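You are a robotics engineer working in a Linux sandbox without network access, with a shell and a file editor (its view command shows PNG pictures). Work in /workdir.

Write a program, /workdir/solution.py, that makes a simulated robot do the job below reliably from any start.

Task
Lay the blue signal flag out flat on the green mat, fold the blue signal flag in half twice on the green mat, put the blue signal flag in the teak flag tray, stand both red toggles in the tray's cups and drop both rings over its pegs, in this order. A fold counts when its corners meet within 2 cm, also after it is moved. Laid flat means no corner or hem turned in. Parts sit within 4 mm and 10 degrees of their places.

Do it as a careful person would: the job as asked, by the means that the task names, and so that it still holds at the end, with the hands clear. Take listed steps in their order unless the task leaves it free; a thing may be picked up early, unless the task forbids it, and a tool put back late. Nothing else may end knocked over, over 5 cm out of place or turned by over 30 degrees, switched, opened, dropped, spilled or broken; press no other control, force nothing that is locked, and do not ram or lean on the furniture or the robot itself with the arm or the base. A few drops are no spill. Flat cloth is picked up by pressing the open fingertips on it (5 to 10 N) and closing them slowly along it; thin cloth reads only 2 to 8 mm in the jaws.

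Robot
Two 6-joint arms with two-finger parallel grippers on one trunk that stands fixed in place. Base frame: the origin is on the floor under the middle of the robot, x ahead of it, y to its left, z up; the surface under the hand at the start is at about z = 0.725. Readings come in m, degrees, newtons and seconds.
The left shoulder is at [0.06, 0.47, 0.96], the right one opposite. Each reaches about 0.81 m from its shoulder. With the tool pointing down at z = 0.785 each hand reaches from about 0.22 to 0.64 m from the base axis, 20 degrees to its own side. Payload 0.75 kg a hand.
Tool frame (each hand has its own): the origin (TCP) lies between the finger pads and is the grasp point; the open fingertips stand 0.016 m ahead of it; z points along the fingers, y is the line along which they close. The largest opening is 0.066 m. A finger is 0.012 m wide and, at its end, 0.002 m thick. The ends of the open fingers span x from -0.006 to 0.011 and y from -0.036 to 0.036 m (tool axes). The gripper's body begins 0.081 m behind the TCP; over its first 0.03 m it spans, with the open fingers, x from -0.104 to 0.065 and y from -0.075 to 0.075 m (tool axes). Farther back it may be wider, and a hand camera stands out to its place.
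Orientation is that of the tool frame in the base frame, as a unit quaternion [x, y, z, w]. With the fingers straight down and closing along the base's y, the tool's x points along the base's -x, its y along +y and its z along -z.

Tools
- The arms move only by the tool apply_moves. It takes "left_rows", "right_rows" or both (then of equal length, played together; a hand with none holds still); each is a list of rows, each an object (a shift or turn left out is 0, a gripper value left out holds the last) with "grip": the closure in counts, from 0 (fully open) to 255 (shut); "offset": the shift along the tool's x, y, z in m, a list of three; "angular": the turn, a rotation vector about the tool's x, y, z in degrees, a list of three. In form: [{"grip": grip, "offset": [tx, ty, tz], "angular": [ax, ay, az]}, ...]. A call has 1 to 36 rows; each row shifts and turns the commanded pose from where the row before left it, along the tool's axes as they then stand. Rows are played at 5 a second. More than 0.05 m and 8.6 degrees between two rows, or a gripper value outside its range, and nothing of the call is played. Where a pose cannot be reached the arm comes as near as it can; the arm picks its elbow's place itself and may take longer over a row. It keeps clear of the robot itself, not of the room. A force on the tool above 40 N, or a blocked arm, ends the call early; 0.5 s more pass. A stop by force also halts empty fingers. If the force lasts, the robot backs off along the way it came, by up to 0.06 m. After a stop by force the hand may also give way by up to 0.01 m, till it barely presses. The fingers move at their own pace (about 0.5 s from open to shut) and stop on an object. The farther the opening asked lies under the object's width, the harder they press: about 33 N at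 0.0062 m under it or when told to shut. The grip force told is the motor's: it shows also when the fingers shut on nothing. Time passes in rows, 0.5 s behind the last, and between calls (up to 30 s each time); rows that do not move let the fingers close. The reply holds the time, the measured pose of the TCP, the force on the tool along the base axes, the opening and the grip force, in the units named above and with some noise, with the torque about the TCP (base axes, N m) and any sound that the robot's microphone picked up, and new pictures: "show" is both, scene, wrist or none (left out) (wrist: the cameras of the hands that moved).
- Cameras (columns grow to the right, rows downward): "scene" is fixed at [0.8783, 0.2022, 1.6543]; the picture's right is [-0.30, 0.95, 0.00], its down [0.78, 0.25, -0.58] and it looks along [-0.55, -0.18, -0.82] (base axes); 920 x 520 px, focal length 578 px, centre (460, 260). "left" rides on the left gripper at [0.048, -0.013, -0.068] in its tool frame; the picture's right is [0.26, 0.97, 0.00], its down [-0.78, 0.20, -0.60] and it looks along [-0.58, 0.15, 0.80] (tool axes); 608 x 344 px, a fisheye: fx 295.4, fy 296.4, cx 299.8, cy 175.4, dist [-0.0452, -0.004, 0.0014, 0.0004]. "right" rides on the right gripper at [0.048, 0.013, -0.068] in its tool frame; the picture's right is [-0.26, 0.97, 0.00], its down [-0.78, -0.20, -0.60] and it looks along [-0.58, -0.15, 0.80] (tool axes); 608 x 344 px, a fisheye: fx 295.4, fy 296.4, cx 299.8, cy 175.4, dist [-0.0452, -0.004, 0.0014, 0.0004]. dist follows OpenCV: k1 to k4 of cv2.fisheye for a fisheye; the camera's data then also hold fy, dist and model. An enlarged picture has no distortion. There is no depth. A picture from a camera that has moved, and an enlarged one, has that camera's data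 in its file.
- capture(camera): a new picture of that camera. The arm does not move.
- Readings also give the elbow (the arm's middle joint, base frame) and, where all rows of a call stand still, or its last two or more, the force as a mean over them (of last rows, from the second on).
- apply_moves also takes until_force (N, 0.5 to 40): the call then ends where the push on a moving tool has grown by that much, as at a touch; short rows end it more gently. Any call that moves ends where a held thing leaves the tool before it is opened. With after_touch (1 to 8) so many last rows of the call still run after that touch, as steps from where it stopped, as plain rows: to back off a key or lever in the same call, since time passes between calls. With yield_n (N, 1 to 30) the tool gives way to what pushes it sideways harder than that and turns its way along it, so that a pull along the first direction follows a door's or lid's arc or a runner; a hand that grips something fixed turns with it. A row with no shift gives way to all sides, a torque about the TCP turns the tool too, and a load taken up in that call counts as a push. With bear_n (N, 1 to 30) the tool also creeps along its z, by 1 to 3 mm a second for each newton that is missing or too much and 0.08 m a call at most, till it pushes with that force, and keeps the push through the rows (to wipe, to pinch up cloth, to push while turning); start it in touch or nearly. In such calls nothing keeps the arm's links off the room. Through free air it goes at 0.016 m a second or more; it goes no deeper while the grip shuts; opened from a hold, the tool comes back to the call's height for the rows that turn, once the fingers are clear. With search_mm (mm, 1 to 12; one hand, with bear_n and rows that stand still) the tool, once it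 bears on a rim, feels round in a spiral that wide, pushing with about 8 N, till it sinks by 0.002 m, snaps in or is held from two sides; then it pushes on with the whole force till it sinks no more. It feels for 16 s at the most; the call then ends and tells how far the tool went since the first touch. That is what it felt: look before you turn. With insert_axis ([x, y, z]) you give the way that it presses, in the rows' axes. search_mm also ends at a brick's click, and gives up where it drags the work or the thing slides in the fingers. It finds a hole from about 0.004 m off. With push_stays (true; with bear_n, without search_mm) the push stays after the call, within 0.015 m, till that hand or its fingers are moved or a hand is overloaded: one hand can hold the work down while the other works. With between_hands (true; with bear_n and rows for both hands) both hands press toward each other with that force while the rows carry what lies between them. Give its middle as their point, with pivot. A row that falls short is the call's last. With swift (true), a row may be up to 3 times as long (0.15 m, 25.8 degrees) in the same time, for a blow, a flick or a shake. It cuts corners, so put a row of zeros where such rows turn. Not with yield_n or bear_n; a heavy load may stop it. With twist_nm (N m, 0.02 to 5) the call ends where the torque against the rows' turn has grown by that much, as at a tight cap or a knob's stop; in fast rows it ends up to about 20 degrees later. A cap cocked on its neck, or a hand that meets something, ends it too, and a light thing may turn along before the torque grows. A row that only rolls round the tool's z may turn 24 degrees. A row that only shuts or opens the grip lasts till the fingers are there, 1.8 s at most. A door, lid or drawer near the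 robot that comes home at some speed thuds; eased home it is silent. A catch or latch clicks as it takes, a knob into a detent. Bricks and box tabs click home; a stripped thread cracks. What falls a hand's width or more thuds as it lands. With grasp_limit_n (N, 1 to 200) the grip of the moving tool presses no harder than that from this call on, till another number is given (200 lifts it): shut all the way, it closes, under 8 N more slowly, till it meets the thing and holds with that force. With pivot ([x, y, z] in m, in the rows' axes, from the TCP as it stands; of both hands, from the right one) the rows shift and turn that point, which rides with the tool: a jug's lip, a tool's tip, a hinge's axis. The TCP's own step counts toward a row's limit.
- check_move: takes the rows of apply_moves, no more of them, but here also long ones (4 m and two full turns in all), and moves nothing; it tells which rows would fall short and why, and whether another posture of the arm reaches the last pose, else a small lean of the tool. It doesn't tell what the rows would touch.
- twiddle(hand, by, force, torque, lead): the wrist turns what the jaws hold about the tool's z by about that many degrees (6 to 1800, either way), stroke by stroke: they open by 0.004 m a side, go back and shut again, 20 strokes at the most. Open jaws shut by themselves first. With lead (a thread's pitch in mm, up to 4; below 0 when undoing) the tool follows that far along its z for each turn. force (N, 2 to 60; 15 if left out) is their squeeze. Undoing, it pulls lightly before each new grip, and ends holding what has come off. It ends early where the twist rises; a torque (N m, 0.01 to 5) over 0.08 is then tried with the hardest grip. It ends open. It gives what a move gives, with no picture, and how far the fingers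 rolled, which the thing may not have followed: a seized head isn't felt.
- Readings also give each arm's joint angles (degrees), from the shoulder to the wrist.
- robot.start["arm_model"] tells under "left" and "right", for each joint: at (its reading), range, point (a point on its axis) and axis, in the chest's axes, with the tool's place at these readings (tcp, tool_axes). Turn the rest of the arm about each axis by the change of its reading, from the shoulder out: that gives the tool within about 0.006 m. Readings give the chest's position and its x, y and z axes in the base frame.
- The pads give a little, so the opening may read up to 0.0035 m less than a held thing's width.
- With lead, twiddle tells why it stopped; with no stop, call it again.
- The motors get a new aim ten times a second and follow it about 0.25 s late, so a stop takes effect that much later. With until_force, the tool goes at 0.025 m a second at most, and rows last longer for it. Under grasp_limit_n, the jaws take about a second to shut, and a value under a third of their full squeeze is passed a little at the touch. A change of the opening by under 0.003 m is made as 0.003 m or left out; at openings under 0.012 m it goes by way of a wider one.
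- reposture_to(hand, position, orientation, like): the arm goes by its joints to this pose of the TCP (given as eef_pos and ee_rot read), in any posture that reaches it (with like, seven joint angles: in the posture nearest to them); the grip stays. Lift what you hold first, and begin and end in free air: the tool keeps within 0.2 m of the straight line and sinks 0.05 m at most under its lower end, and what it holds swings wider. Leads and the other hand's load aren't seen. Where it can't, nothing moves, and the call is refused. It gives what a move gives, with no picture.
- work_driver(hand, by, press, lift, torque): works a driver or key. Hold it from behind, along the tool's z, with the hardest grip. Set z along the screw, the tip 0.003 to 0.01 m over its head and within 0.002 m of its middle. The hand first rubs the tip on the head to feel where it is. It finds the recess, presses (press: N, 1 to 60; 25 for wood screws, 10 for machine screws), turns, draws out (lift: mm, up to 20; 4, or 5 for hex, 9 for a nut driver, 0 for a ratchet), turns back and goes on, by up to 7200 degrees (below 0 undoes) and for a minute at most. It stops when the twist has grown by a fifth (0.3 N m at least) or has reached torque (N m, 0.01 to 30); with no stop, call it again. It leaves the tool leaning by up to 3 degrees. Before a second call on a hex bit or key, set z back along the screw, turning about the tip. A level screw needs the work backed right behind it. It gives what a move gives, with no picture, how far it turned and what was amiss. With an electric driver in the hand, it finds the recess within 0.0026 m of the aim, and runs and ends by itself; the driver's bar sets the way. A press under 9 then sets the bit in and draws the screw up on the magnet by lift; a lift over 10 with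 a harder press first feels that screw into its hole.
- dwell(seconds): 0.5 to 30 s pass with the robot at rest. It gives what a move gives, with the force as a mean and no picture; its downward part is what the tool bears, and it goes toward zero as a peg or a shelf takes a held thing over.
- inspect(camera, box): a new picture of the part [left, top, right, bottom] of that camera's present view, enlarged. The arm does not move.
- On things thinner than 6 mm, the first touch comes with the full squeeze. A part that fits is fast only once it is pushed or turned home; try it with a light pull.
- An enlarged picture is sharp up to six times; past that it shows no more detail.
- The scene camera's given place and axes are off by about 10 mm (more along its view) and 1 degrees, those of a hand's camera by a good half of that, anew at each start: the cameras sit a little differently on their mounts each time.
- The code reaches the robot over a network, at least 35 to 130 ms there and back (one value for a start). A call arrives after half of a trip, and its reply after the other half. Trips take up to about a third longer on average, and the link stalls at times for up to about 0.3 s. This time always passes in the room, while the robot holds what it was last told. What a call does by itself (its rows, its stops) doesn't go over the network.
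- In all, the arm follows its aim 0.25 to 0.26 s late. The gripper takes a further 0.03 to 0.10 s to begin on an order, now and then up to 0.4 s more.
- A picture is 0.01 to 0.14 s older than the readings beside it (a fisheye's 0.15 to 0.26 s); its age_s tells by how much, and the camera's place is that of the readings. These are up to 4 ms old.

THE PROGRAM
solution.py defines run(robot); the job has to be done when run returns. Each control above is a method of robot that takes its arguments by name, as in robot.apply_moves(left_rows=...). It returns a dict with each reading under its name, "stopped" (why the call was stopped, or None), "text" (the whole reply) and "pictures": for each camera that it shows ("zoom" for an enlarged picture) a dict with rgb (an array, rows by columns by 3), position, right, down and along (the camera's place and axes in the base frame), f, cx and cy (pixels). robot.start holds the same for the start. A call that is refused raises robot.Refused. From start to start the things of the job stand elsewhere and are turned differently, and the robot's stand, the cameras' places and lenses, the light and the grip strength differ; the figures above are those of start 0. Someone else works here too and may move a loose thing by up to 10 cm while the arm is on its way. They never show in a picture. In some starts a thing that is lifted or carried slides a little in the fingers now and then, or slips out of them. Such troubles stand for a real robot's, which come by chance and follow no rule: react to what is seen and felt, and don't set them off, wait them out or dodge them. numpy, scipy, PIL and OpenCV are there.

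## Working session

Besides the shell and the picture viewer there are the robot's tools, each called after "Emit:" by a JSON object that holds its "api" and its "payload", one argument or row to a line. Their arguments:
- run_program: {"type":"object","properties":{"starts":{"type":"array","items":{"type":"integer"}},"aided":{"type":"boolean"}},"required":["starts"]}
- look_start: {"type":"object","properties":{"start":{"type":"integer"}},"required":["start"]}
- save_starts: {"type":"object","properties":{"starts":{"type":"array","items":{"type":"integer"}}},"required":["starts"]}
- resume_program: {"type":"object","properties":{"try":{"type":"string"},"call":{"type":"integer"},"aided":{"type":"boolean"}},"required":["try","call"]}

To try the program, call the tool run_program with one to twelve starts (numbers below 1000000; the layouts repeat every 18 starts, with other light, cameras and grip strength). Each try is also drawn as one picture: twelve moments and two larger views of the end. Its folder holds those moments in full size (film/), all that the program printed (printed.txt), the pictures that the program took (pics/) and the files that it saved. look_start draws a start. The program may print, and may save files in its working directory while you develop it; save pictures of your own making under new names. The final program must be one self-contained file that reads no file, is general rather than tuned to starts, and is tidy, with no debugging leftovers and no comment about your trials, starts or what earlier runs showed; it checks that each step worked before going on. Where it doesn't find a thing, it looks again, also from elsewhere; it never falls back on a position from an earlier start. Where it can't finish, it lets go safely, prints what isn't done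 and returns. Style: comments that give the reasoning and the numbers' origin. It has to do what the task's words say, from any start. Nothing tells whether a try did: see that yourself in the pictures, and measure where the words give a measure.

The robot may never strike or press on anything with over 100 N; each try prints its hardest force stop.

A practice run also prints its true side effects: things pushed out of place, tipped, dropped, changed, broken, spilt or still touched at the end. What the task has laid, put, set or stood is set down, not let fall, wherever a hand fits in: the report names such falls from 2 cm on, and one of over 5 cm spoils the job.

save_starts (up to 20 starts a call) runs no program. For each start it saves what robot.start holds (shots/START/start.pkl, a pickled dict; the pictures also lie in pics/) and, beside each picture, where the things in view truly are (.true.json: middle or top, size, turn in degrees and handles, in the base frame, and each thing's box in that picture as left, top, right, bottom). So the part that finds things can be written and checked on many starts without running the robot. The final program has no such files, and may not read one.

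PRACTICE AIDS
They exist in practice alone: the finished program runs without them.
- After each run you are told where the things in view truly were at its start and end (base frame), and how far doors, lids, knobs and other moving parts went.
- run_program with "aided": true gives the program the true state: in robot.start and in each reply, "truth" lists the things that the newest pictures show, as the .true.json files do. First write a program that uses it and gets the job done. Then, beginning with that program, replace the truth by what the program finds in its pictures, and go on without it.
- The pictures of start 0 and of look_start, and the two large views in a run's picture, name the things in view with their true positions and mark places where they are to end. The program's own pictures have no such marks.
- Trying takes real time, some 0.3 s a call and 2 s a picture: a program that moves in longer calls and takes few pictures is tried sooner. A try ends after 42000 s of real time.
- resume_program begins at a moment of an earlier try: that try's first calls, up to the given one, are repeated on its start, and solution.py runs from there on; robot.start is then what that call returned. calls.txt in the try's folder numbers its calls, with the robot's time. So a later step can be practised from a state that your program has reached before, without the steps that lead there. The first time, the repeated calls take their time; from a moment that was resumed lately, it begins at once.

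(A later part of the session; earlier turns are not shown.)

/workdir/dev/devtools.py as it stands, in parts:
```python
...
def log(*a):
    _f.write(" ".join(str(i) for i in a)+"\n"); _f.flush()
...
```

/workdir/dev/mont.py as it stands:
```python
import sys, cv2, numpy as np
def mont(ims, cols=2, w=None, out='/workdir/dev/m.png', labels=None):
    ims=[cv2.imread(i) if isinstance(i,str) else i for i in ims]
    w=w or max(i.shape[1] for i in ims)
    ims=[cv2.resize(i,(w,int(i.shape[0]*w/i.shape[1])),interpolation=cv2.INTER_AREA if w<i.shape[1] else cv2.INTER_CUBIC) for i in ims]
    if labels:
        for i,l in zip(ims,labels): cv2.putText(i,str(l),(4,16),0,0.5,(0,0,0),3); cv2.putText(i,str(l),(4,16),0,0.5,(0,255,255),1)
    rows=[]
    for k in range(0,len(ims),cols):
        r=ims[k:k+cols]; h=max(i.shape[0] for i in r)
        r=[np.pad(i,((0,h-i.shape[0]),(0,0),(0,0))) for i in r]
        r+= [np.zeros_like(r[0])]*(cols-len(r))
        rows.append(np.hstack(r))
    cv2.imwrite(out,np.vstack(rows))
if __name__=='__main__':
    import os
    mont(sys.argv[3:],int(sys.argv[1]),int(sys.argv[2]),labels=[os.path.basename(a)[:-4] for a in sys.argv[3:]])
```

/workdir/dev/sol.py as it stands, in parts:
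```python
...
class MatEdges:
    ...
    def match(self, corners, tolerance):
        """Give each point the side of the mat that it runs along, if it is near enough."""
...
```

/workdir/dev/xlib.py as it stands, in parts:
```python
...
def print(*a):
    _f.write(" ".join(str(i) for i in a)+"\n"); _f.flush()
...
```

```bash
cd /workdir; for f in runs/058_start*/log.txt; do echo "== $(basename $(dirname $f))"; grep -E '^(P FOLD1|K |Q (FOLD2|SQ|in|STOWED|END))|   tips|squeeze|GIVE|TROUBLE|Trace' $f | sed -E 's/ top [0-9.]+.*//; s/, /,/g' | cut -c1-170; done
```

```text
== 058_start252
P FOLD1   t87 L short/in/z [-4,9] [3,12] R [3,-3] [0,0] at [445,173] [450,-206] 0.47 0.744
K r t107 w 2.1 off -2.8 zero -0.2 at [389,-18,-1] true -2.8 C [[52,157,3],[56,-156,0],[53,-161,0],[51,149,15]]
Q FOLD2   t114 MAX 32 H 31 at [416,4] [[9,1,5],[-16,8,6],[-3,2,0],[10,-10,13]]
   tips W [[8,-1],[13,-7]] B [[-16,7]] spread 32 near off [3,-31] true [[9,1],[-16,8],[-3,2],[10,-10]]
   squeeze 38 out 42 yaw 64 lean 10
Q SQ      t135 MAX 6 H 4 at [423,19] [[0,3,4],[-2,-1,2],[-1,-1,0],[2,-1,0]]
   tips W [[-2,0]] B [] spread 0 near off [2,-4] true [[0,3],[-2,-1],[-1,-1],[2,-1]]
Q in      t161 MAX 7 H 6 at [445,-379] [[1,3,12],[-2,-3,9],[-3,0,9],[4,-1,8]]
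   tips W [[5,-2]] B [[1,-4]] spread 4 near off [15,-25] true [[0,3],[-2,-3],[-2,0],[4,-1]]
Q STOWED  t169 MAX 7 H 6 at [446,-379] [[0,3,12],[-2,-3,9],[-2,0,8],[4,-1,8]]
Q END     t414 MAX 7 H 6 at [435,-286] [[0,3,12],[-2,-3,9],[-2,0,7],[4,-1,8]]
== 058_start253
P FOLD1   t86 L short/in/z [14,9] [2,14] R [14,-1] [0,0] at [460,159] [456,-219] 0.48 0.743
K r t108 w 1.8 off -1.9 zero 0.1 at [395,-34,1] true -1.0 C [[61,157,3],[65,-155,0],[52,-155,0],[46,149,14]]
K r t111 w 64.7 off 4.1 zero 0.1 at [391,-39,3] true 5.8 C [[60,169,2],[71,-152,0],[58,-154,0],[44,161,15]]
K r t128 w 2.2 off -0.4 zero 0.1 at [389,-34,1] true 3.2 C [[60,125,3],[81,-109,0],[70,-115,0],[43,113,27]]
Q FOLD2   t135 MAX 20 H 19 at [430,-28] [[6,5,7],[3,1,3],[3,-4,1],[-12,-1,13]]
   tips W [[6,4]] B [] spread 0 near off [1,-24] true [[6,5],[3,1],[3,-4],[-12,-1]]
   squeeze 26 out 42 yaw 60 lean 10
Q SQ      t152 MAX 17 H 10 at [438,-20] [[3,4,1],[1,2,2],[1,-3,1],[-3,-4,15]]
   tips W [[1,1]] B [] spread 0 near off [-2,8] true [[3,4],[1,2],[1,-3],[-3,-4]]
Q in      t179 MAX 16 H 12 at [566,-406] [[4,6,10],[-1,1,10],[0,-3,9],[-4,-3,20]]
   tips W [[5,2]] B [] spread 0 near off [5,-23] true [[5,5],[0,0],[0,-4],[-5,-1]]
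Q STOWED  t186 MAX 15 H 12 at [565,-406] [[5,5,10],[0,0,11],[0,-4,10],[-5,-1,20]]
Q END     t520 MAX 14 H 11 at [569,-331] [[4,5,11],[0,0,11],[0,-4,10],[-4,-1,20]]
== 058_start254
P FOLD1   t85 L short/in/z [3,8] [3,13] R [1,-1] [0,0] at [451,220] [455,-157] 0.47 0.745
K l t105 w 1.9 off -7.3 zero -1.7 at [390,33,2] true -14.2 C [[91,131,2],[68,-154,0],[68,-155,0],[84,121,19]]
K l t108 w 65.0 off -2.4 zero -1.7 at [386,38,5] true -9.8 C [[95,140,3],[72,-158,0],[72,-159,0],[84,137,17]]
K l t122 w 2.2 off 2.5 zero -1.7 at [383,38,2] true -5.6 C [[92,105,6],[70,-111,0],[68,-117,0],[78,100,16]]
Q FOLD2   t129 MAX 24 H 18 at [447,72] [[12,0,2],[-7,2,1],[-5,3,1],[-1,-6,22]]
   tips W [[10,3]] B [] spread 0 near off [-2,-27] true [[12,0],[-7,2],[-5,3],[-1,-6]]
   squeeze 26 out 42 yaw 60 lean 26
Q SQ      t148 MAX 16 H 11 at [456,82] [[7,2,0],[-4,-1,1],[-3,0,0],[0,-1,14]]
   tips W [[7,4]] B [] spread 0 near off [1,5] true [[7,2],[-4,-1],[-3,0],[0,-1]]
Q in      t177 MAX 17 H 16 at [540,-405] [[9,-1,7],[-5,-3,8],[-5,6,8],[0,-3,21]]
   tips W [[7,3],[9,0]] B [] spread 3 near off [-2,-25] true [[10,0],[-5,-3],[-5,5],[1,0]]
Q STOWED  t184 MAX 17 H 16 at [540,-399] [[10,0,7],[-5,-3,7],[-5,5,7],[1,0,21]]
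Q END     t411 MAX 17 H 15 at [542,-268] [[9,-1,6],[-5,-4,7],[-5,5,7],[0,-1,20]]
== 058_start255
P FOLD1   t83 L short/in/z [-7,11] [2,15] R [-3,-1] [0,1] at [441,160] [442,-219] 0.43 0.75
K r t102 w 2.1 off -3.7 zero -0.6 at [386,-29,1] true -6.0 C [[58,147,2],[59,-153,0],[64,-153,1],[65,134,16]]
Q FOLD2   t109 MAX 32 H 31 at [444,-22] [[7,-1,4],[-17,11,4],[2,-2,2],[7,-9,12]]
   tips W [[7,0],[12,-5]] B [[-17,12]] spread 33 near off [-3,-31] true [[7,-1],[-17,11],[2,-2],[8,-9]]
   squeeze 39 out 42 yaw 59 lean 10
Q SQ      t128 MAX 10 H 10 at [454,-6] [[0,5,2],[-3,4,0],[0,-6,2],[4,-2,2]]
   tips W [[-1,3],[3,-1]] B [] spread 7 near off [-1,-2] true [[0,5],[-3,4],[0,-6],[4,-2]]
Q in      t154 MAX 13 H 13 at [467,-422] [[1,6,9],[-4,1,6],[1,-7,9],[3,1,11]]
   tips W [[-1,4],[4,2]] B [] spread 5 near off [-1,-24] true [[0,6],[-4,1],[0,-7],[3,1]]
Q STOWED  t162 MAX 13 H 13 at [468,-422] [[0,6,9],[-4,1,6],[0,-7,9],[3,1,10]]
Q END     t472 MAX 13 H 13 at [443,-401] [[0,6,9],[-3,1,6],[0,-7,10],[4,0,10]]
== 058_start256
P FOLD1   t79 L short/in/z [-5,15] [4,17] R [9,-6] [0,0] at [447,162] [451,-217] 0.44 0.746
K r t98 w 1.8 off 2.9 zero -0.4 at [394,-34,1] true 2.1 C [[57,162,2],[54,-146,0],[47,-153,0],[61,145,17]]
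K r t106 w 64.7 off 2.2 zero -0.4 at [390,-39,2] true 2.0 C [[61,163,2],[57,-147,0],[51,-154,0],[65,147,16]]
K r t121 w 2.2 off -6.6 zero -0.4 at [393,-35,1] true -18.4 C [[83,94,12],[45,-120,0],[39,-128,2],[80,80,19]]
Q FOLD2   t129 MAX 55 H 52 at [427,-51] [[21,-4,13],[-23,14,3],[-17,8,1],[19,-17,21]]
   tips W [[27,0],[29,-11]] B [[-23,12]] spread 57 near off [10,-39] true [[21,-4],[-23,14],[-17,8],[19,-17]]
   squeeze 63 out 42 yaw 66 lean 10
Q SQ      t147 MAX 31 H 27 at [452,-46] [[10,3,15],[-6,10,2],[-6,3,1],[2,-16,17]]
   tips W [[-36,73],[17,4]] B [] spread 87 near off [-3,13] true [[10,3],[-6,11],[-6,3],[2,-16]]
Q in      t173 MAX 46 H 43 at [510,-426] [[11,-4,22],[-4,6,12],[-4,20,12],[-2,-23,28]]
   tips W [[-29,75]] B [[-86,85],[-5,22]] spread 102 near off [-51,61] true [[12,-4],[-5,7],[-5,21],[-2,-23]]
   squeeze 66 out 45 yaw 52 lean 10
Q SQ      t195 MAX 43 H 41 at [514,-377] [[12,1,19],[-8,4,8],[-10,16,7],[8,-21,19]]
   tips W [[-8,44],[19,3]] B [[-40,38]] spread 69 near off [-29,22] true [[12,1],[-8,4],[-10,16],[8,-21]]
   WOULD GIVE UP 32
Q STOWED  t197 MAX 43 H 41 at [514,-377] [[12,1,19],[-8,4,8],[-10,16,7],[8,-21,19]]
Q END     t438 MAX 47 H 46 at [519,-285] [[12,0,18],[-9,6,8],[-12,18,8],[8,-23,20]]
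== 058_start257
P FOLD1   t83 L short/in/z [-2,11] [3,14] R [4,-4] [0,0] at [443,162] [444,-218] 0.45 0.744
K r t104 w 1.9 off 3.7 zero 0.1 at [382,-33,1] true 0.7 C [[62,161,4],[41,-152,0],[39,-157,0],[64,149,15]]
K r t108 w 64.8 off 3.0 zero 0.1 at [379,-36,3] true 0.8 C [[65,162,2],[43,-153,0],[40,-158,0],[66,151,14]]
K r t130 w 2.2 off -10.3 zero 0.1 at [384,-31,1] true -20.9 C [[82,87,7],[55,-117,0],[52,-129,0],[79,74,17]]
Q FOLD2   t138 MAX 26 H 25 at [432,-40] [[8,-3,8],[-11,8,11],[-4,7,11],[6,-11,16]]
   tips W [[9,-3],[11,-7]] B [[-2,9]] spread 21 near off [-1,-34] true [[8,-3],[-11,8],[-4,7],[6,-11]]
   squeeze 29 out 42 yaw 53 lean 10
Q SQ      t155 MAX 12 H 12 at [443,-31] [[4,2,12],[-5,2,8],[-3,1,7],[5,-5,10]]
   tips W [[5,2],[3,-7]] B [] spread 9 near off [0,-2] true [[4,2],[-5,2],[-3,1],[5,-5]]
Q in      t180 MAX 37 H 35 at [481,-420] [[7,2,20],[-5,5,15],[-9,12,14],[6,-20,26]]
   tips W [[11,5],[8,-8]] B [[-8,8],[-12,-89],[-13,-94]] spread 102 near off [-5,-30] true [[7,2],[-4,1],[-8,8],[6,-10]]
   squeeze 66 out 46 yaw -3 lean 10
Q SQ      t204 MAX 20 H 20 at [499,-427] [[7,-2,12],[-6,0,11],[-9,7,14],[8,-5,11]]
   tips W [[6,-5]] B [[-8,6],[-7,-2],[-2,-18],[-12,-34]] spread 41 near off [-10,-12] true [[7,-2],[-6,0],[-9,7],[7,-5]]
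   squeeze 47 out 46 yaw -5 lean 10
Q SQ      t223 MAX 16 H 16 at [510,-421] [[8,3,6],[-5,-3,6],[-8,2,7],[7,-1,7]]
   tips W [[4,-3]] B [[-10,0],[-1,-11],[-9,-18]] spread 20 near off [-8,-6] true [[8,3],[-5,-3],[-8,2],[7,-1]]
   squeeze 26 out 46 yaw 40 lean 10
Q SQ      t238 MAX 18 H 17 at [515,-413] [[7,5,11],[-8,-4,7],[-7,-3,6],[7,4,11]]
   tips W [[7,2]] B [[-5,-35]] spread 39 near off [-4,-6] true [[7,5],[-8,-4],[-7,-3],[7,4]]
Q STOWED  t239 MAX 18 H 17 at [515,-413] [[7,5,11],[-8,-4,7],[-7,-3,6],[7,4,11]]
Q END     t476 MAX 19 H 18 at [514,-291] [[7,4,9],[-9,-5,7],[-6,-4,6],[7,4,12]]
== 058_start258
P FOLD1   t84 L short/in/z [4,9] [3,13] R [7,-2] [0,0] at [446,164] [448,-215] 0.45 0.744
K r t104 w 1.9 off -5.4 zero 0.4 at [383,-31,0] true -7.6 C [[79,140,3],[78,-149,0],[71,-152,0],[73,130,15]]
K r t107 w 64.8 off -3.0 zero 0.4 at [380,-34,4] true -4.9 C [[83,145,3],[82,-148,0],[75,-152,0],[76,136,13]]
K r t121 w 2.2 off 1.6 zero 0.4 at [383,-37,0] true -9.4 C [[87,106,3],[68,-115,0],[63,-121,0],[79,91,16]]
Q FOLD2   t127 MAX 28 H 25 at [446,-49] [[8,3,7],[1,-2,3],[-9,11,4],[0,-12,18]]
   tips W [[9,3]] B [[-9,9]] spread 19 near off [-5,-31] true [[8,3],[1,-2],[-9,11],[0,-12]]
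   squeeze 26 out 42 yaw 60 lean 10
Q SQ      t145 MAX 19 H 18 at [451,-45] [[7,1,5],[-2,-2,1],[-6,8,3],[0,-8,8]]
   tips W [[8,0]] B [[-6,7]] spread 15 near off [2,10] true [[7,1],[-2,-2],[-6,8],[0,-8]]
   squeeze 26 out 42 yaw 64 lean 10
Q SQ      t159 MAX 29 H 28 at [453,-42] [[4,6,1],[-6,1,1],[-4,9,0],[5,-17,8]]
   tips W [[3,3]] B [[-4,7]] spread 8 near off [7,7] true [[4,6],[-6,1],[-4,9],[5,-17]]
Q in      t184 MAX 50 H 47 at [503,-464] [[9,2,15],[-2,4,6],[-3,21,9],[-3,-26,25]]
   tips W [[4,-1]] B [[-7,16]] spread 21 near off [-7,-46] true [[8,2],[-3,3],[-4,19],[-1,-23]]
   squeeze 27 out 24 yaw 32 lean 10
Q SQ      t203 MAX 47 H 47 at [514,-458] [[10,10,9],[-2,5,8],[-8,16,8],[1,-30,6]]
   tips W [[5,7]] B [[-12,13]] spread 18 near off [-2,8] true [[10,10],[-2,5],[-8,16],[1,-30]]
   squeeze 26 out 24 yaw 70 lean 10
Q SQ      t219 MAX 44 H 44 at [523,-450] [[0,13,9],[0,2,7],[-10,13,7],[10,-26,7]]
   tips W [[-3,9]] B [[-4,-1]] spread 10 near off [-4,6] true [[0,13],[0,2],[-10,13],[10,-26]]
Q STOWED  t222 MAX 44 H 44 at [523,-450] [[0,13,9],[0,2,7],[-10,13,7],[10,-26,8]]
Q END     t504 MAX 44 H 44 at [533,-341] [[1,12,11],[2,0,7],[-11,13,7],[9,-26,7]]
== 058_start259
P FOLD1   t90 L short/in/z [-4,8] [3,13] R [-1,-3] [0,0] at [446,210] [448,-168] 0.46 0.738
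K l t116 w 2.2 off -2.7 zero -1.3 at [389,20,0] true -2.1 C [[59,151,3],[66,-150,0],[71,-152,0],[62,141,15]]
Q FOLD2   t123 MAX 44 H 44 at [422,96] [[-8,12,5],[-14,5,1],[24,-18,1],[-3,2,12]]
   tips W [[-7,12]] B [[25,-17]] spread 43 near off [17,-25] true [[-8,12],[-14,5],[24,-18],[-3,2]]
   squeeze 66 out 42 yaw -128 lean 10
Q SQ      t148 MAX 17 H 17 at [432,119] [[-1,-1,15],[-9,1,1],[9,1,1],[1,-1,15]]
   tips W [[-2,1],[0,-10]] B [[9,2]] spread 15 near off [10,-3] true [[-1,-1],[-9,1],[9,1],[1,-1]]
   squeeze 26 out 42 yaw -170 lean 10
Q SQ      t163 MAX 19 H 19 at [448,128] [[1,6,6],[-10,-7,1],[9,-4,1],[1,5,6]]
   tips W [[1,5]] B [[9,-3]] spread 11 near off [-9,-7] true [[1,6],[-10,-7],[9,-4],[1,5]]
Q in      t190 MAX 26 H 26 at [491,-315] [[-2,7,16],[-9,-12,9],[14,0,7],[-4,4,15]]
   tips W [[-8,3]] B [[8,-5]] spread 18 near off [4,-9] true [[-1,7],[-8,-11],[15,0],[-4,4]]
   squeeze 26 out 61 yaw 65 lean 10
Q SQ      t212 MAX 23 H 23 at [501,-306] [[7,3,11],[-8,-13,7],[9,3,7],[-8,6,10]]
   tips W [[-12,-4],[-7,-5]] B [] spread 5 near off [-5,-1] true [[7,3],[-8,-13],[9,3],[-8,6]]
Q STOWED  t214 MAX 23 H 23 at [501,-306] [[7,3,11],[-8,-13,7],[9,3,7],[-8,6,10]]
Q END     t456 MAX 22 H 22 at [493,-151] [[7,3,11],[-8,-12,7],[8,3,7],[-9,6,11]]
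== 058_start260
P FOLD1   t83 L short/in/z [6,6] [2,15] R [7,-3] [0,0] at [461,156] [458,-219] 0.49 0.742
K r t104 w 1.9 off -6.2 zero 0.0 at [400,-31,1] true -11.6 C [[80,137,6],[62,-154,0],[55,-157,0],[73,129,18]]
K r t106 w 65.3 off 5.5 zero 0.0 at [397,-36,4] true 2.8 C [[75,158,3],[66,-148,0],[59,-152,0],[66,152,15]]
K r t121 w 2.3 off -2.6 zero 0.0 at [403,-33,1] true -5.7 C [[75,119,2],[58,-122,0],[53,-124,0],[66,103,12]]
Q FOLD2   t128 MAX 22 H 21 at [434,-37] [[4,8,7],[-5,5,3],[7,-12,1],[-7,0,13]]
   tips W [[7,8]] B [[8,-14]] spread 22 near off [3,-15] true [[4,8],[-5,5],[7,-12],[-7,0]]
   squeeze 42 out 42 yaw 29 lean 10
Q SQ      t146 MAX 32 H 19 at [437,-26] [[0,-1,28],[-2,9,3],[11,-4,2],[-8,-3,28]]
   tips W [[10,8]] B [[9,-8]] spread 16 near off [7,-2] true [[2,3],[-4,6],[10,-6],[-8,-2]]
   squeeze 26 out 42 yaw -1 lean 10
Q SQ      t162 MAX 30 H 19 at [447,-16] [[0,3,4],[-3,2,1],[11,-3,1],[-8,-1,24]]
   tips W [[1,7],[6,1]] B [] spread 8 near off [9,0] true [[0,3],[-3,2],[11,-3],[-8,-1]]
Q in      t189 MAX 38 H 25 at [517,-455] [[-1,8,15],[-2,1,7],[11,-12,6],[-9,4,35]]
   tips W [[4,17]] B [[8,-14]] spread 31 near off [-2,5] true [[0,8],[-1,0],[11,-15],[-8,7]]
   squeeze 37 out 32 yaw 6 lean 10
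Q SQ      t211 MAX 24 H 22 at [533,-442] [[2,2,7],[-3,-5,7],[10,-5,7],[-9,7,15]]
   tips W [[4,8]] B [[3,1],[7,-4]] spread 12 near off [2,0] true [[2,2],[-3,-5],[10,-5],[-9,7]]
Q STOWED  t213 MAX 24 H 22 at [533,-442] [[2,2,7],[-3,-5,7],[10,-5,7],[-9,7,15]]
Q END     t443 MAX 22 H 21 at [540,-331] [[3,2,7],[-2,-6,9],[10,-2,7],[-9,7,15]]
== 058_start261
P FOLD1   t83 L short/in/z [-8,12] [3,12] R [0,-6] [0,0] at [446,223] [452,-156] 0.48 0.738
K l t105 w 2.4 off -2.5 zero -0.6 at [391,26,2] true 2.5 C [[40,160,3],[66,-143,0],[66,-150,0],[49,145,12]]
Q FOLD2   t112 MAX 27 H 26 at [423,106] [[-9,7,7],[-1,2,3],[15,-4,1],[-3,-4,14]]
   tips W [[-9,6]] B [[0,2],[16,-3]] spread 26 near off [6,-11] true [[-9,7],[-1,2],[15,-4],[-3,-4]]
   squeeze 51 out 42 yaw -114 lean 10
Q SQ      t135 MAX 12 H 6 at [431,132] [[-1,0,12],[-2,0,2],[3,1,2],[-2,-2,13]]
   tips W [[-2,-1]] B [[-55,6],[5,2]] spread 60 near off [2,-7] true [[-1,0],[-2,0],[3,1],[-2,-2]]
Q in      t163 MAX 19 H 15 at [473,-320] [[0,0,15],[-5,1,8],[-1,6,8],[5,-8,20]]
   tips W [[1,4],[8,-3]] B [] spread 10 near off [19,-28] true [[0,1],[-5,1],[-1,6],[5,-8]]
Q STOWED  t171 MAX 19 H 15 at [473,-319] [[0,1,15],[-5,1,8],[-1,6,8],[5,-8,20]]
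Q END     t424 MAX 18 H 14 at [467,-230] [[0,1,15],[-5,1,8],[0,5,8],[6,-7,20]]
== 058_start262
P FOLD1   t81 L short/in/z [6,14] [3,16] R [-2,-19] [0,0] at [448,156] [437,-208] 0.46 0.744
K r t118 w 2.0 off -6.8 zero 1.2 at [389,-44,1] true -2.4 C [[61,147,3],[46,-132,0],[45,-158,0],[52,134,18]]
K r t120 w 64.7 off -2.8 zero 1.2 at [383,-50,4] true 1.5 C [[69,150,3],[53,-129,0],[52,-155,0],[57,139,16]]
K r t135 w 2.5 off 1.3 zero 1.2 at [383,-56,1] true 15.4 C [[64,121,2],[65,-73,0],[72,-100,0],[50,112,15]]
Q FOLD2   t142 MAX 42 H 41 at [423,-47] [[9,15,4],[-5,-24,1],[3,-3,1],[-7,11,15]]
   tips W [[8,14]] B [] spread 0 near off [0,-12] true [[9,15],[-5,-24],[3,-3],[-7,11]]
   squeeze 26 out 42 yaw 60 lean 10
Q SQ      t160 MAX 39 H 39 at [430,-38] [[9,12,2],[-8,-23,5],[0,-3,0],[-2,14,1]]
   tips W [[7,11]] B [] spread 0 near off [0,17] true [[9,12],[-8,-23],[0,-3],[-2,14]]
Q in      t186 MAX 43 H 43 at [467,-409] [[7,15,7],[-5,-26,11],[3,-3,6],[-4,15,7]]
   tips W [[4,13]] B [[0,-5]] spread 19 near off [-6,-2] true [[7,15],[-5,-26],[3,-3],[-5,14]]
Q STOWED  t193 MAX 43 H 43 at [465,-407] [[7,15,7],[-5,-26,12],[3,-3,6],[-5,14,7]]
Q END     t441 MAX 43 H 43 at [440,-398] [[7,15,7],[-6,-26,12],[3,-4,6],[-4,15,7]]
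== 058_start263
P FOLD1   t79 L short/in/z [-4,6] [3,15] R [-1,1] [0,0] at [442,220] [447,-159] 0.47 0.742
K l t98 w 2.1 off 0.3 zero -1.3 at [389,30,-2] true -1.9 C [[60,156,3],[67,-158,0],[69,-157,0],[63,150,15]]
Q FOLD2   t105 MAX 23 H 22 at [441,98] [[-6,4,6],[-2,5,5],[13,-8,1],[-5,-2,12]]
   tips W [[-7,4]] B [[-2,6],[13,-6]] spread 22 near off [4,-15] true [[-6,4],[-2,5],[13,-8],[-5,-2]]
   squeeze 47 out 42 yaw -118 lean 10
Q SQ      t130 MAX 12 H 4 at [449,120] [[-1,1,9],[1,2,3],[1,-1,0],[-2,-2,12]]
   tips W [[-2,0]] B [] spread 0 near off [1,-6] true [[-1,1],[1,2],[1,-1],[-2,-2]]
Q in      t156 MAX 16 H 10 at [500,-309] [[-4,0,19],[3,-1,15],[5,2,6],[-4,-2,19]]
   tips W [[-4,3]] B [[1,0]] spread 5 near off [-2,-8] true [[-3,0],[4,-1],[5,2],[-4,-2]]
Q STOWED  t163 MAX 16 H 10 at [501,-309] [[-3,0,19],[4,-1,12],[5,2,6],[-4,-2,19]]
Q END     t415 MAX 15 H 8 at [494,-247] [[-4,1,19],[3,-2,13],[4,2,6],[-4,-1,19]]
```

```bash
cd /workdir && ls runs/058_start252/ runs/058_start252/film | head -80; for f in runs/058_start*/log.txt; do grep -c . $f; done | tr '\n' ' '
```

```text
runs/058_start252/:
cal.pkl
calls.txt
film
film.png
log.txt
pics
printed.txt
s01_trayr.jpg
s02_trayr.jpg
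s03_sidesl.jpg
s04_sidesr.jpg
s05_sidesl.jpg
s06_sidesr.jpg
s07_layersl.jpg
s08_layersr.jpg
s09_mids.jpg
s10_mids.jpg
s11_bundler.jpg
s12_tipsr.jpg
s13_tipsr.jpg
s14_tipsr.jpg
s15_tipsr.jpg
s16_trayr.jpg
s17_bundler.jpg
s18_trayr.jpg
s19_bundler.jpg
s20_tipsr.jpg
s21_tipsr.jpg
s22_trayr.jpg
s23_seatzr.jpg
s24_seatzr.jpg
s25_zones.jpg
s26_zones.jpg
s27_lookl.jpg
s28_lookzl.jpg
s29_hoverzl.jpg
s30_heldzl.jpg
s31_lookr.jpg
s32_lookzr.jpg
s33_hoverzr.jpg
s34_heldzr.jpg
s35_socketzr.jpg
s36_trayr.jpg
s37_seatzr.jpg
s38_seatzr.jpg
s39_zones.jpg
s40_zones.jpg
s41_lookl.jpg
s42_lookzl.jpg
s43_hoverzl.jpg
s44_heldzl.jpg
s45_lookr.jpg
s46_lookzr.jpg
s47_hoverzr.jpg
s48_heldzr.jpg
s49_socketzr.jpg
s50_trayr.jpg
s51_seatzr.jpg
s52_seatzr.jpg
s53_trayr.jpg
s54_seatzr.jpg
s55_seatzr.jpg
s56_zones.jpg
s57_zones.jpg
s58_lookl.jpg
s59_lookzl.jpg
s60_hoverzl.jpg
s61_heldzl.jpg
s62_lookr.jpg
s63_lookzr.jpg
s64_hoverzr.jpg
s65_heldzr.jpg
s66_socketzr.jpg
s67_trayr.jpg
s68_seatzr.jpg
s69_seatzr.jpg
s70_zones.jpg
s71_zones.jpg
s72_lookl.jpg
204 248 213 240 228 240 259 220 238 215 229 209 
```

```bash
cd /workdir && python3 dev/mont.py 4 480 $(for d in runs/058_start*; do ls $d/s*_bundler.jpg | head -1; done) && cp dev/m.png dev/m1.png && python3 dev/mont.py 4 480 $(for d in runs/058_start*; do ls $d/s*_trayr.jpg | tail -1; done)
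```

```text
(no output)
```

View /workdir/dev/m1.png

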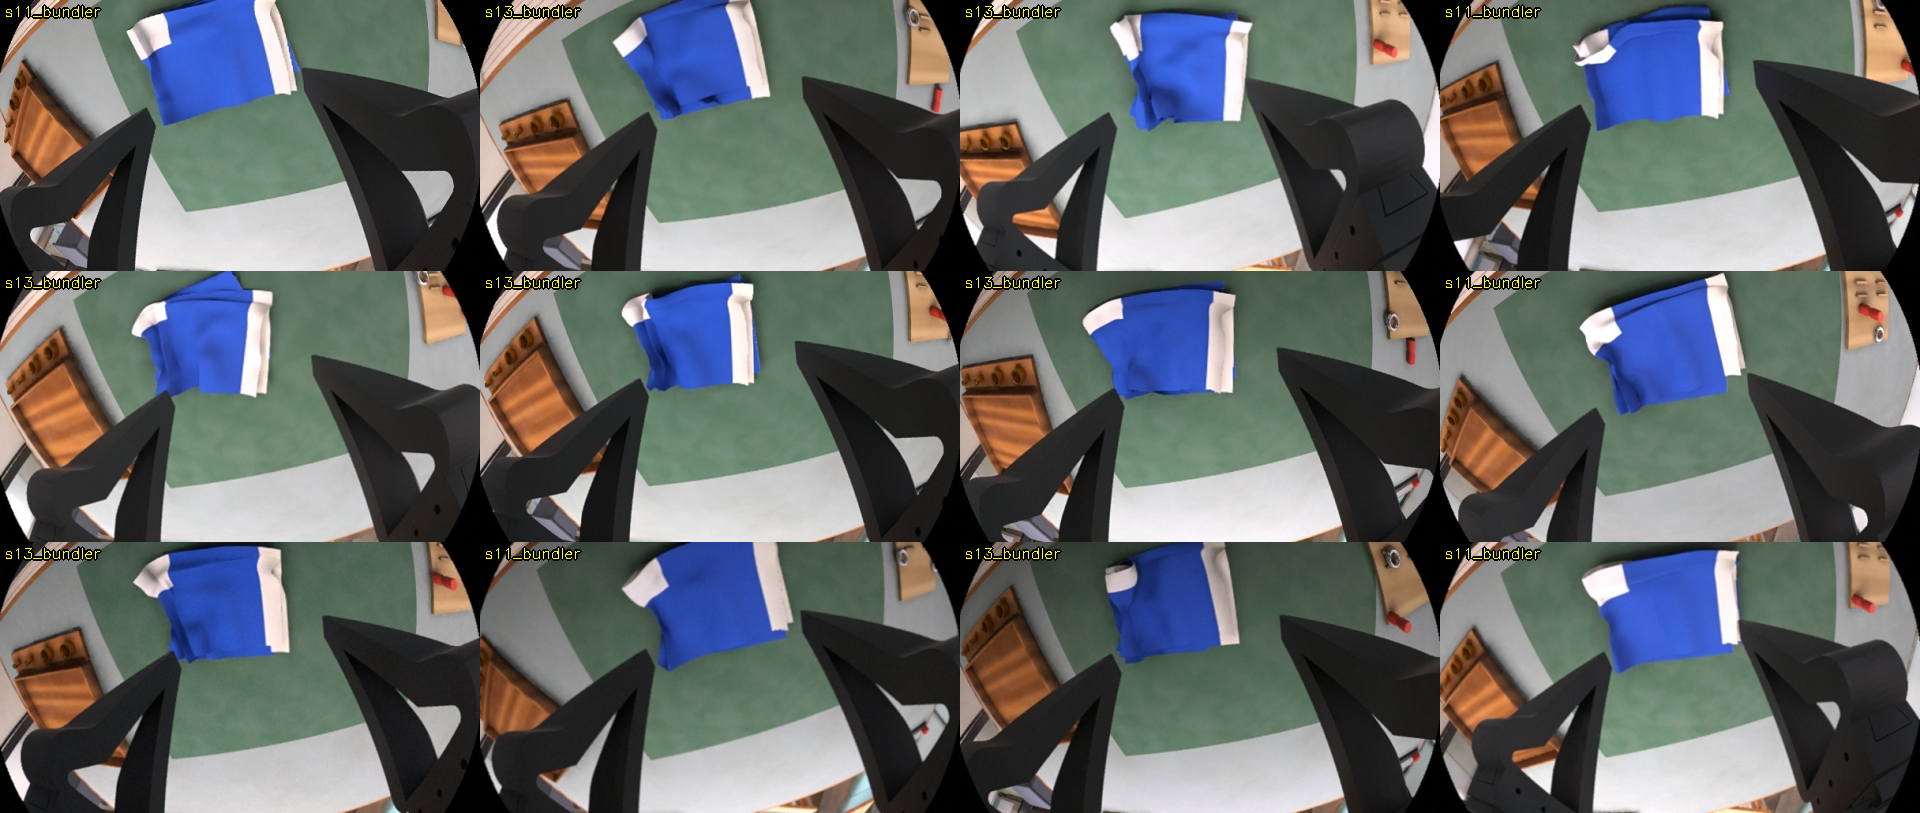

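View /workdir/dev/m.png

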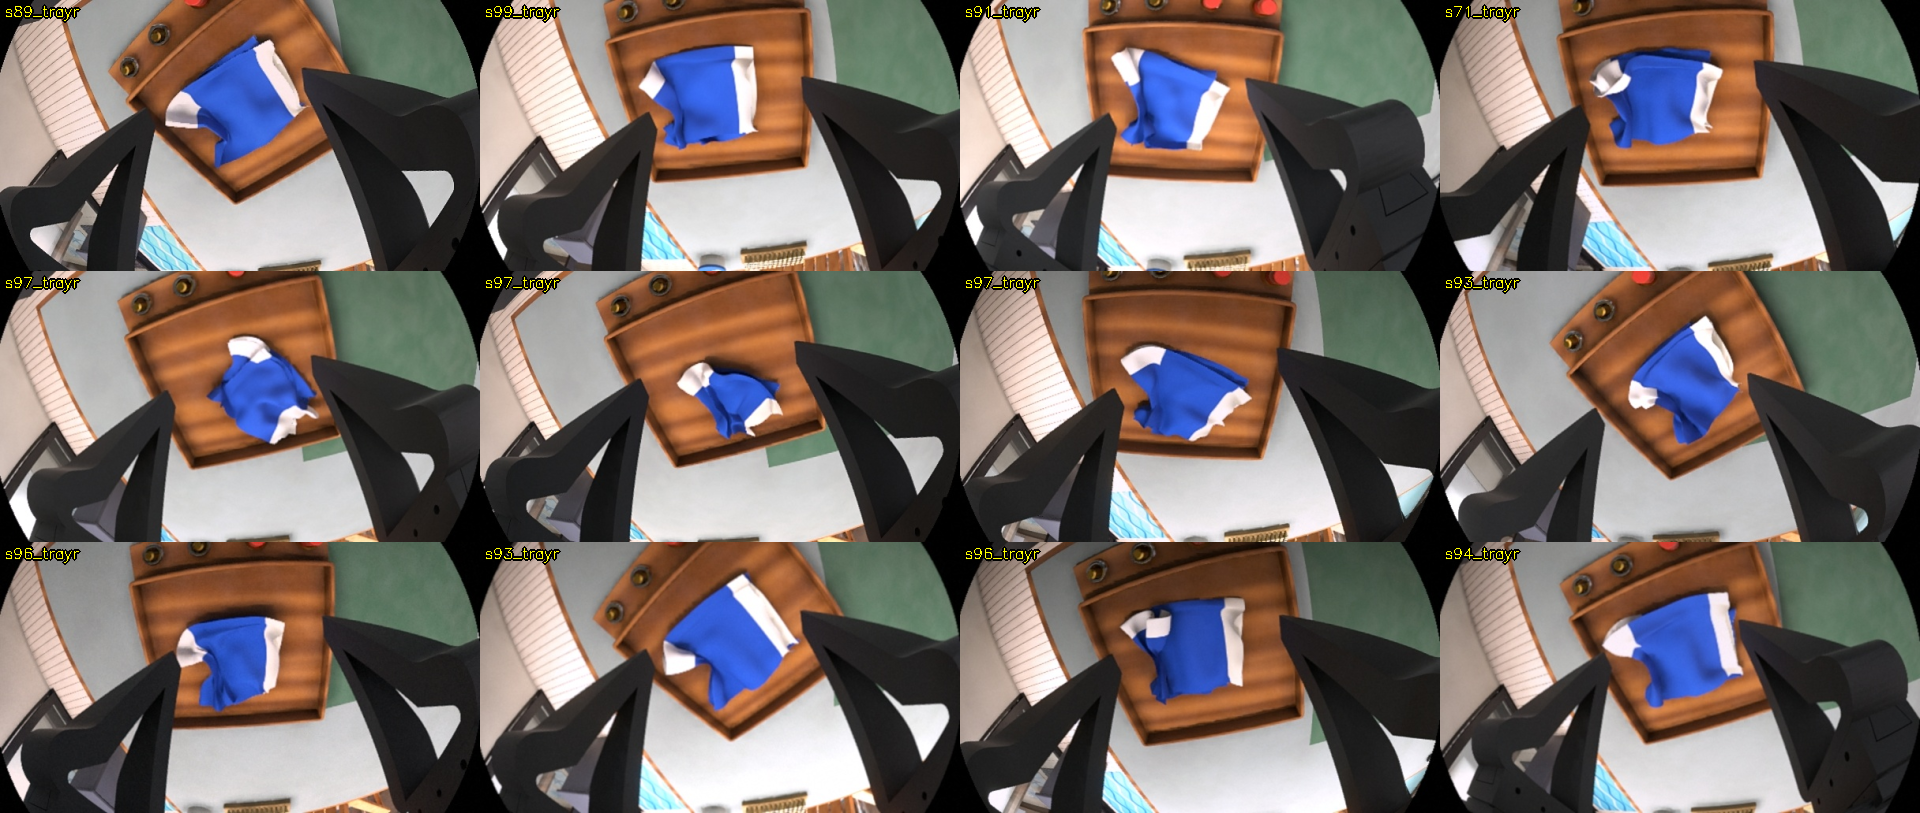

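```bash
cd /workdir && cat > /tmp/sq.py <<'E'
import glob,re,sys,json,numpy as np
rows=[]
for f in sorted(sum((glob.glob(f'runs/{r}_start*/log.txt') for r in sys.argv[1:]),[])):
    prev=None; sq=None; tray=False
    for l in open(f):
        if l.startswith('Q '):
            m=re.match(r'Q (\S+)\s+t\d+ MAX (\d+) H (\d+) at (\[.*?\]) (\[\[.*\]\])',l)
            if not m: continue
            C=np.array(json.loads(m[5]),float); c=np.array(json.loads(m[4]))
            if m[1]=='in': tray=True
            if m[1]=='SQ' and sq and prev is not None:
                o=np.radians(sq[1]); u=np.array([np.cos(o),np.sin(o)]); v=np.array([-u[1],u[0]])
                P=prev[0]
                rows.append((f[5:17],tray,sq,prev[1],int(m[3]),int(m[2]),np.ptp(P[:,:2]@u),np.ptp(P[:,:2]@v),np.ptp(C[:,:2]@u),np.ptp(C[:,:2]@v),(c-prev[2])@u))
            if m[1]!='down': prev=(C,int(m[3]),c)
        m=re.match(r'\s+squeeze (\d+) out (-?\d+) yaw (-?\d+)',l)
        if m: sq=tuple(map(int,m.groups()))
for r in sorted(rows,key=lambda r:r[2][0]):
    if r[3]<60: print(r[0],'T' if r[1] else 'M','w',r[2][0],'yaw-out',(r[2][2]-r[2][1]+90)%180-90,'H',r[3],'->',r[4],'max',r[5],'rad %.0f->%.0f tan %.0f->%.0f moved %.0f'%(r[6],r[8],r[7],r[9],r[10]))
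E
python3 /tmp/sq.py 047 054 057 058
```

```text
047_start235 M w 26 yaw-out -5 H 17 -> 13 max 13 rad 8->9 tan 14->9 moved 12
047_start235 M w 26 yaw-out -22 H 13 -> 13 max 16 rad 9->12 tan 9->5 moved 7
047_start236 T w 26 yaw-out -47 H 20 -> 15 max 16 rad 18->9 tan 10->12 moved 15
047_start239 M w 26 yaw-out 18 H 16 -> 13 max 14 rad 9->9 tan 15->11 moved 10
047_start241 M w 26 yaw-out 19 H 16 -> 13 max 13 rad 8->10 tan 15->12 moved 19
047_start248 M w 26 yaw-out -10 H 17 -> 12 max 17 rad 6->5 tan 17->11 moved 15
047_start251 M w 26 yaw-out 38 H 21 -> 19 max 20 rad 12->9 tan 21->19 moved 10
054_start235 M w 26 yaw-out -31 H 12 -> 15 max 15 rad 11->15 tan 11->14 moved 10
054_start235 M w 26 yaw-out -25 H 15 -> 14 max 15 rad 15->12 tan 14->9 moved 14
054_start237 T w 26 yaw-out -13 H 17 -> 7 max 7 rad 5->2 tan 17->7 moved 8
054_start239 M w 26 yaw-out 23 H 18 -> 8 max 11 rad 15->7 tan 14->6 moved 14
054_start241 T w 26 yaw-out -41 H 17 -> 13 max 14 rad 14->13 tan 16->5 moved 7
054_start243 M w 26 yaw-out -5 H 16 -> 12 max 12 rad 3->5 tan 16->11 moved 22
054_start251 M w 26 yaw-out -25 H 39 -> 21 max 26 rad 31->21 tan 23->12 moved 13
057_start246 M w 26 yaw-out 18 H 52 -> 44 max 44 rad 52->44 tan 22->26 moved 10
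057_start249 M w 26 yaw-out 18 H 47 -> 47 max 48 rad 35->46 tan 36->10 moved 15
058_start253 M w 26 yaw-out 18 H 19 -> 10 max 17 rad 17->10 tan 12->4 moved 11
058_start254 M w 26 yaw-out 18 H 18 -> 11 max 16 rad 14->10 tan 14->5 moved 13
058_start257 T w 26 yaw-out -6 H 16 -> 17 max 18 rad 13->17 tan 13->5 moved 9
058_start258 M w 26 yaw-out 18 H 25 -> 18 max 19 rad 16->11 tan 23->16 moved 6
058_start258 M w 26 yaw-out 22 H 18 -> 28 max 29 rad 11->15 tan 16->25 moved 3
058_start258 T w 26 yaw-out 46 H 47 -> 44 max 44 rad 24->9 tan 46->44 moved 11
058_start259 M w 26 yaw-out -32 H 17 -> 19 max 19 rad 13->17 tan 12->13 moved 18
058_start259 T w 26 yaw-out 4 H 25 -> 23 max 23 rad 21->22 tan 19->16 moved 13
058_start260 M w 26 yaw-out -43 H 19 -> 19 max 30 rad 13->13 tan 18->14 moved 14
058_start262 M w 26 yaw-out 18 H 41 -> 39 max 39 rad 37->36 tan 27->23 moved 11
058_start258 T w 27 yaw-out 8 H 42 -> 47 max 47 rad 18->24 tan 40->46 moved 11
054_start243 T w 28 yaw-out -31 H 11 -> 7 max 9 rad 5->4 tan 11->7 moved 13
057_start251 T w 28 yaw-out 24 H 31 -> 28 max 28 rad 30->26 tan 21->11 moved 18
047_start237 T w 29 yaw-out 2 H 24 -> 14 max 37 rad 9->11 tan 23->10 moved 5
047_start248 T w 29 yaw-out 6 H 25 -> 13 max 20 rad 4->2 tan 25->13 moved 14
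058_start257 M w 29 yaw-out 11 H 25 -> 12 max 12 rad 7->7 tan 25->12 moved 14
054_start241 M w 30 yaw-out 12 H 24 -> 13 max 13 rad 12->12 tan 23->11 moved 19
054_start243 T w 30 yaw-out -31 H 7 -> 9 max 12 rad 4->4 tan 7->10 moved 15
057_start245 M w 30 yaw-out 13 H 26 -> 27 max 27 rad 26->27 tan 16->21 moved 8
047_start249 M w 31 yaw-out 12 H 26 -> 10 max 17 rad 6->4 tan 26->9 moved 6
047_start237 M w 32 yaw-out -2 H 21 -> 23 max 24 rad 13->9 tan 17->23 moved 23
057_start251 M w 33 yaw-out 7 H 45 -> 31 max 31 rad 34->29 tan 29->11 moved 14
054_start243 T w 34 yaw-out -13 H 14 -> 11 max 12 rad 7->5 tan 14->11 moved 12
047_start237 M w 35 yaw-out -3 H 25 -> 21 max 43 rad 17->12 tan 18->17 moved 21
054_start237 M w 35 yaw-out 28 H 21 -> 10 max 10 rad 8->3 tan 21->10 moved 9
047_start248 M w 37 yaw-out 14 H 24 -> 17 max 18 rad 9->5 tan 24->17 moved 18
058_start260 T w 37 yaw-out -26 H 29 -> 22 max 24 rad 7->11 tan 29->20 moved 19
047_start235 M w 38 yaw-out 17 H 24 -> 17 max 17 rad 6->9 tan 24->14 moved 15
054_start248 M w 38 yaw-out 16 H 25 -> 24 max 25 rad 21->24 tan 25->9 moved 9
058_start252 M w 38 yaw-out 22 H 31 -> 4 max 6 rad 14->4 tan 31->4 moved 15
054_start244 M w 39 yaw-out 18 H 32 -> 15 max 16 rad 19->10 tan 28->11 moved 15
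058_start255 M w 39 yaw-out 17 H 31 -> 10 max 10 rad 10->7 tan 31->9 moved 18
047_start236 M w 41 yaw-out 22 H 26 -> 17 max 21 rad 15->16 tan 25->8 moved 21
054_start251 T w 41 yaw-out 11 H 33 -> 14 max 39 rad 6->13 tan 33->10 moved 19
047_start237 M w 42 yaw-out -7 H 34 -> 25 max 47 rad 3->16 tan 34->19 moved 13
058_start260 M w 42 yaw-out -13 H 21 -> 19 max 32 rad 14->13 tan 21->18 moved 10
054_start243 T w 44 yaw-out -16 H 18 -> 14 max 15 rad 4->7 tan 18->14 moved 22
047_start241 M w 46 yaw-out 17 H 33 -> 16 max 16 rad 10->8 tan 33->16 moved 23
047_start244 T w 46 yaw-out 8 H 41 -> 29 max 29 rad 17->13 tan 40->26 moved 20
054_start243 M w 46 yaw-out 25 H 31 -> 16 max 17 rad 8->3 tan 30->16 moved 20
058_start257 T w 47 yaw-out -51 H 20 -> 16 max 16 rad 8->13 tan 21->13 moved 12
058_start263 M w 47 yaw-out 20 H 22 -> 4 max 12 rad 9->5 tan 22->3 moved 21
054_start235 M w 49 yaw-out 5 H 37 -> 12 max 16 rad 12->11 tan 37->11 moved 20
057_start237 M w 50 yaw-out 4 H 39 -> 14 max 21 rad 13->14 tan 37->5 moved 12
058_start261 M w 51 yaw-out 24 H 26 -> 6 max 12 rad 13->6 tan 24->3 moved 23
054_start245 M w 52 yaw-out 7 H 51 -> 51 max 51 rad 11->11 tan 51->51 moved 0
054_start243 M w 55 yaw-out 2 H 16 -> 28 max 28 rad 7->5 tan 15->28 moved 31
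047_start246 M w 59 yaw-out 13 H 43 -> 16 max 23 rad 7->15 tan 43->10 moved 23
054_start245 M w 59 yaw-out 16 H 51 -> 51 max 51 rad 10->10 tan 51->51 moved 0
058_start256 M w 63 yaw-out 24 H 52 -> 27 max 31 rad 21->19 tan 51->25 moved 22
054_start243 M w 66 yaw-out 11 H 12 -> 16 max 17 rad 5->9 tan 11->14 moved 27
058_start256 T w 66 yaw-out 7 H 44 -> 41 max 43 rad 29->18 tan 33->39 moved 37
058_start257 T w 66 yaw-out -49 H 22 -> 20 max 20 rad 9->8 tan 23->21 moved 4
058_start259 M w 66 yaw-out 10 H 44 -> 17 max 17 rad 13->13 tan 44->12 moved 23
```

```bash
cd /workdir && cat /tmp/td.py; cat dev/tp.py | head -40
```

```text
import sys
exec(open('/workdir/dev/tp.py').read())
out_=[]; show=sys.argv[2:]; 
for run in sys.argv[1].split(','):
  cnt={}
  for st,tag,v,d,T,off in load(run,['tips']):
    if v.dist is not None: continue
    k=cnt[st]=cnt.get(st,-1)+1
    f=[t for t in T if t['name']=='blue signal flag'][0]; C=np.array(f['own_corners'])+off; m=C.mean(0)
    out=unit((m-np.array(f['centre'])-off)*[1,1,0]); near=at(m,TABLE+(0.006 if m[1]<-0.22 else 0))
    W,B=loose_corners(v,near,out); A=np.array(W+B)
    H=np.linalg.norm((C[:,None]-C)[...,:2],axis=2).max(); S=np.linalg.norm(A[:,None]-A,axis=2).max() if len(A) else -1
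    err=[min(np.linalg.norm((p-C)[:,:2],axis=1)) for p in A]
    flag='BAD' if len(A) and max(err)>0.008 else 'under' if S<H-0.008 else ''
    print(run,f'{st}:{k}',d['who'][0],round(bearing(out)),'H',mm(H),'S',mm(S),'W',mm([(p-m)[:2] for p in W]),'B',mm([(p-m)[:2] for p in B]),'true',mm(C-at(m,TABLE)),flag)
    if f'{run}:{st}:{k}' in show:
        im=np.clip(v.rgb[...,::-1],0,255).astype(np.uint8).copy(); s=600/im.shape[1]; im=cv2.resize(im,None,fx=s,fy=s,interpolation=cv2.INTER_AREA)
        for i,p in enumerate(v.pixels(C)*s): cv2.circle(im,tuple(int(x) for x in p),2,(0,0,255),-1); cv2.putText(im,str(i),(int(p[0])+4,int(p[1])-4),0,0.45,(0,0,255),1)
        for p in A: cv2.circle(im,tuple(int(x) for x in v.pixels(p+UP*0.005)*s),6,(0,255,255),1)
        cv2.putText(im,f'{run}:{st}:{k} {d["who"]}',(5,15),0,0.5,(0,255,255),1); out_.append(im)
if out_:
  H=max(i.shape[0] for i in out_); out=[cv2.copyMakeBorder(i,0,H-i.shape[0],0,0,0) for i in out_]
  while len(out)%3: out.append(out[0]*0)
  cv2.imwrite('/workdir/dev/m.png',np.vstack([np.hstack(out[i:i+3]) for i in range(0,len(out),3)]))
import sys,glob,pickle,time,re,json; sys.path.insert(0,'/workdir/dev')
from mont import mont
exec('\n\n'.join(open(f).read() for f in sorted(glob.glob('/workdir/src/*.py'))))
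NOTE=[]
def dbg(kind,*a):
    if kind=='log': NOTE.append(' '.join(map(str,a)).replace('np.float64',''))
def note():
    s='; '.join(NOTE); NOTE.clear(); return s
def mk(d):
    v=View.__new__(View); v.rgb=d['rgb'].astype(np.float32); v.focal=d['focal']; v.centre=d['centre']; v.dist=d['dist']; v.pose=d['pose']; v.eye=v.pose[:3,3]; return v
np.set_printoptions(suppress=True,linewidth=200,precision=3)
def mm(x): return (np.asarray(x)*1000).round().astype(int).tolist()
def load(run,tags):
    for d in sorted(glob.glob(f'/workdir/runs/{run}_start*' if len(run)==3 else f'/workdir/runs/{run}')):
        for tag,v,T,off in pickle.load(open(d+'/views.pkl','rb')):
            if tag in tags: yield int(d.split('start')[-1]),tag,mk(v),v,T,np.r_[off,0]
def things(T,name,off): return [(np.array(t['centre'])+off,t) for t in T if t['name']==name]
```

```bash
cd /workdir && python3 /tmp/td.py 058 058:258:0 058:258:1 058:258:2 058:258:3 058:262:0 058:262:2 058:259:1 058:259:3 058:260:1 058:256:1 058:253:0 058:254:0 | cut -c1-60 | head -5
```

```text
058 252:0 r 55 H 31 S 32 W [[8, 0], [13, -7]] B [[-16, 7]] t
058 252:1 r 55 H 4 S 0 W [[-2, 0]] B [] true [[0, 3, 4], [-2
058 252:2 r 78 H 6 S 5 W [[5, -1]] B [[1, -5]] true [[0, 3, 
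058 253:0 r 49 H 19 S 0 W [[6, 5]] B [] true [[6, 5, 7], [3,
058 253:1 r 49 H 10 S 0 W [[1, 1]] B [] true [[3, 4, 1], [1,
```

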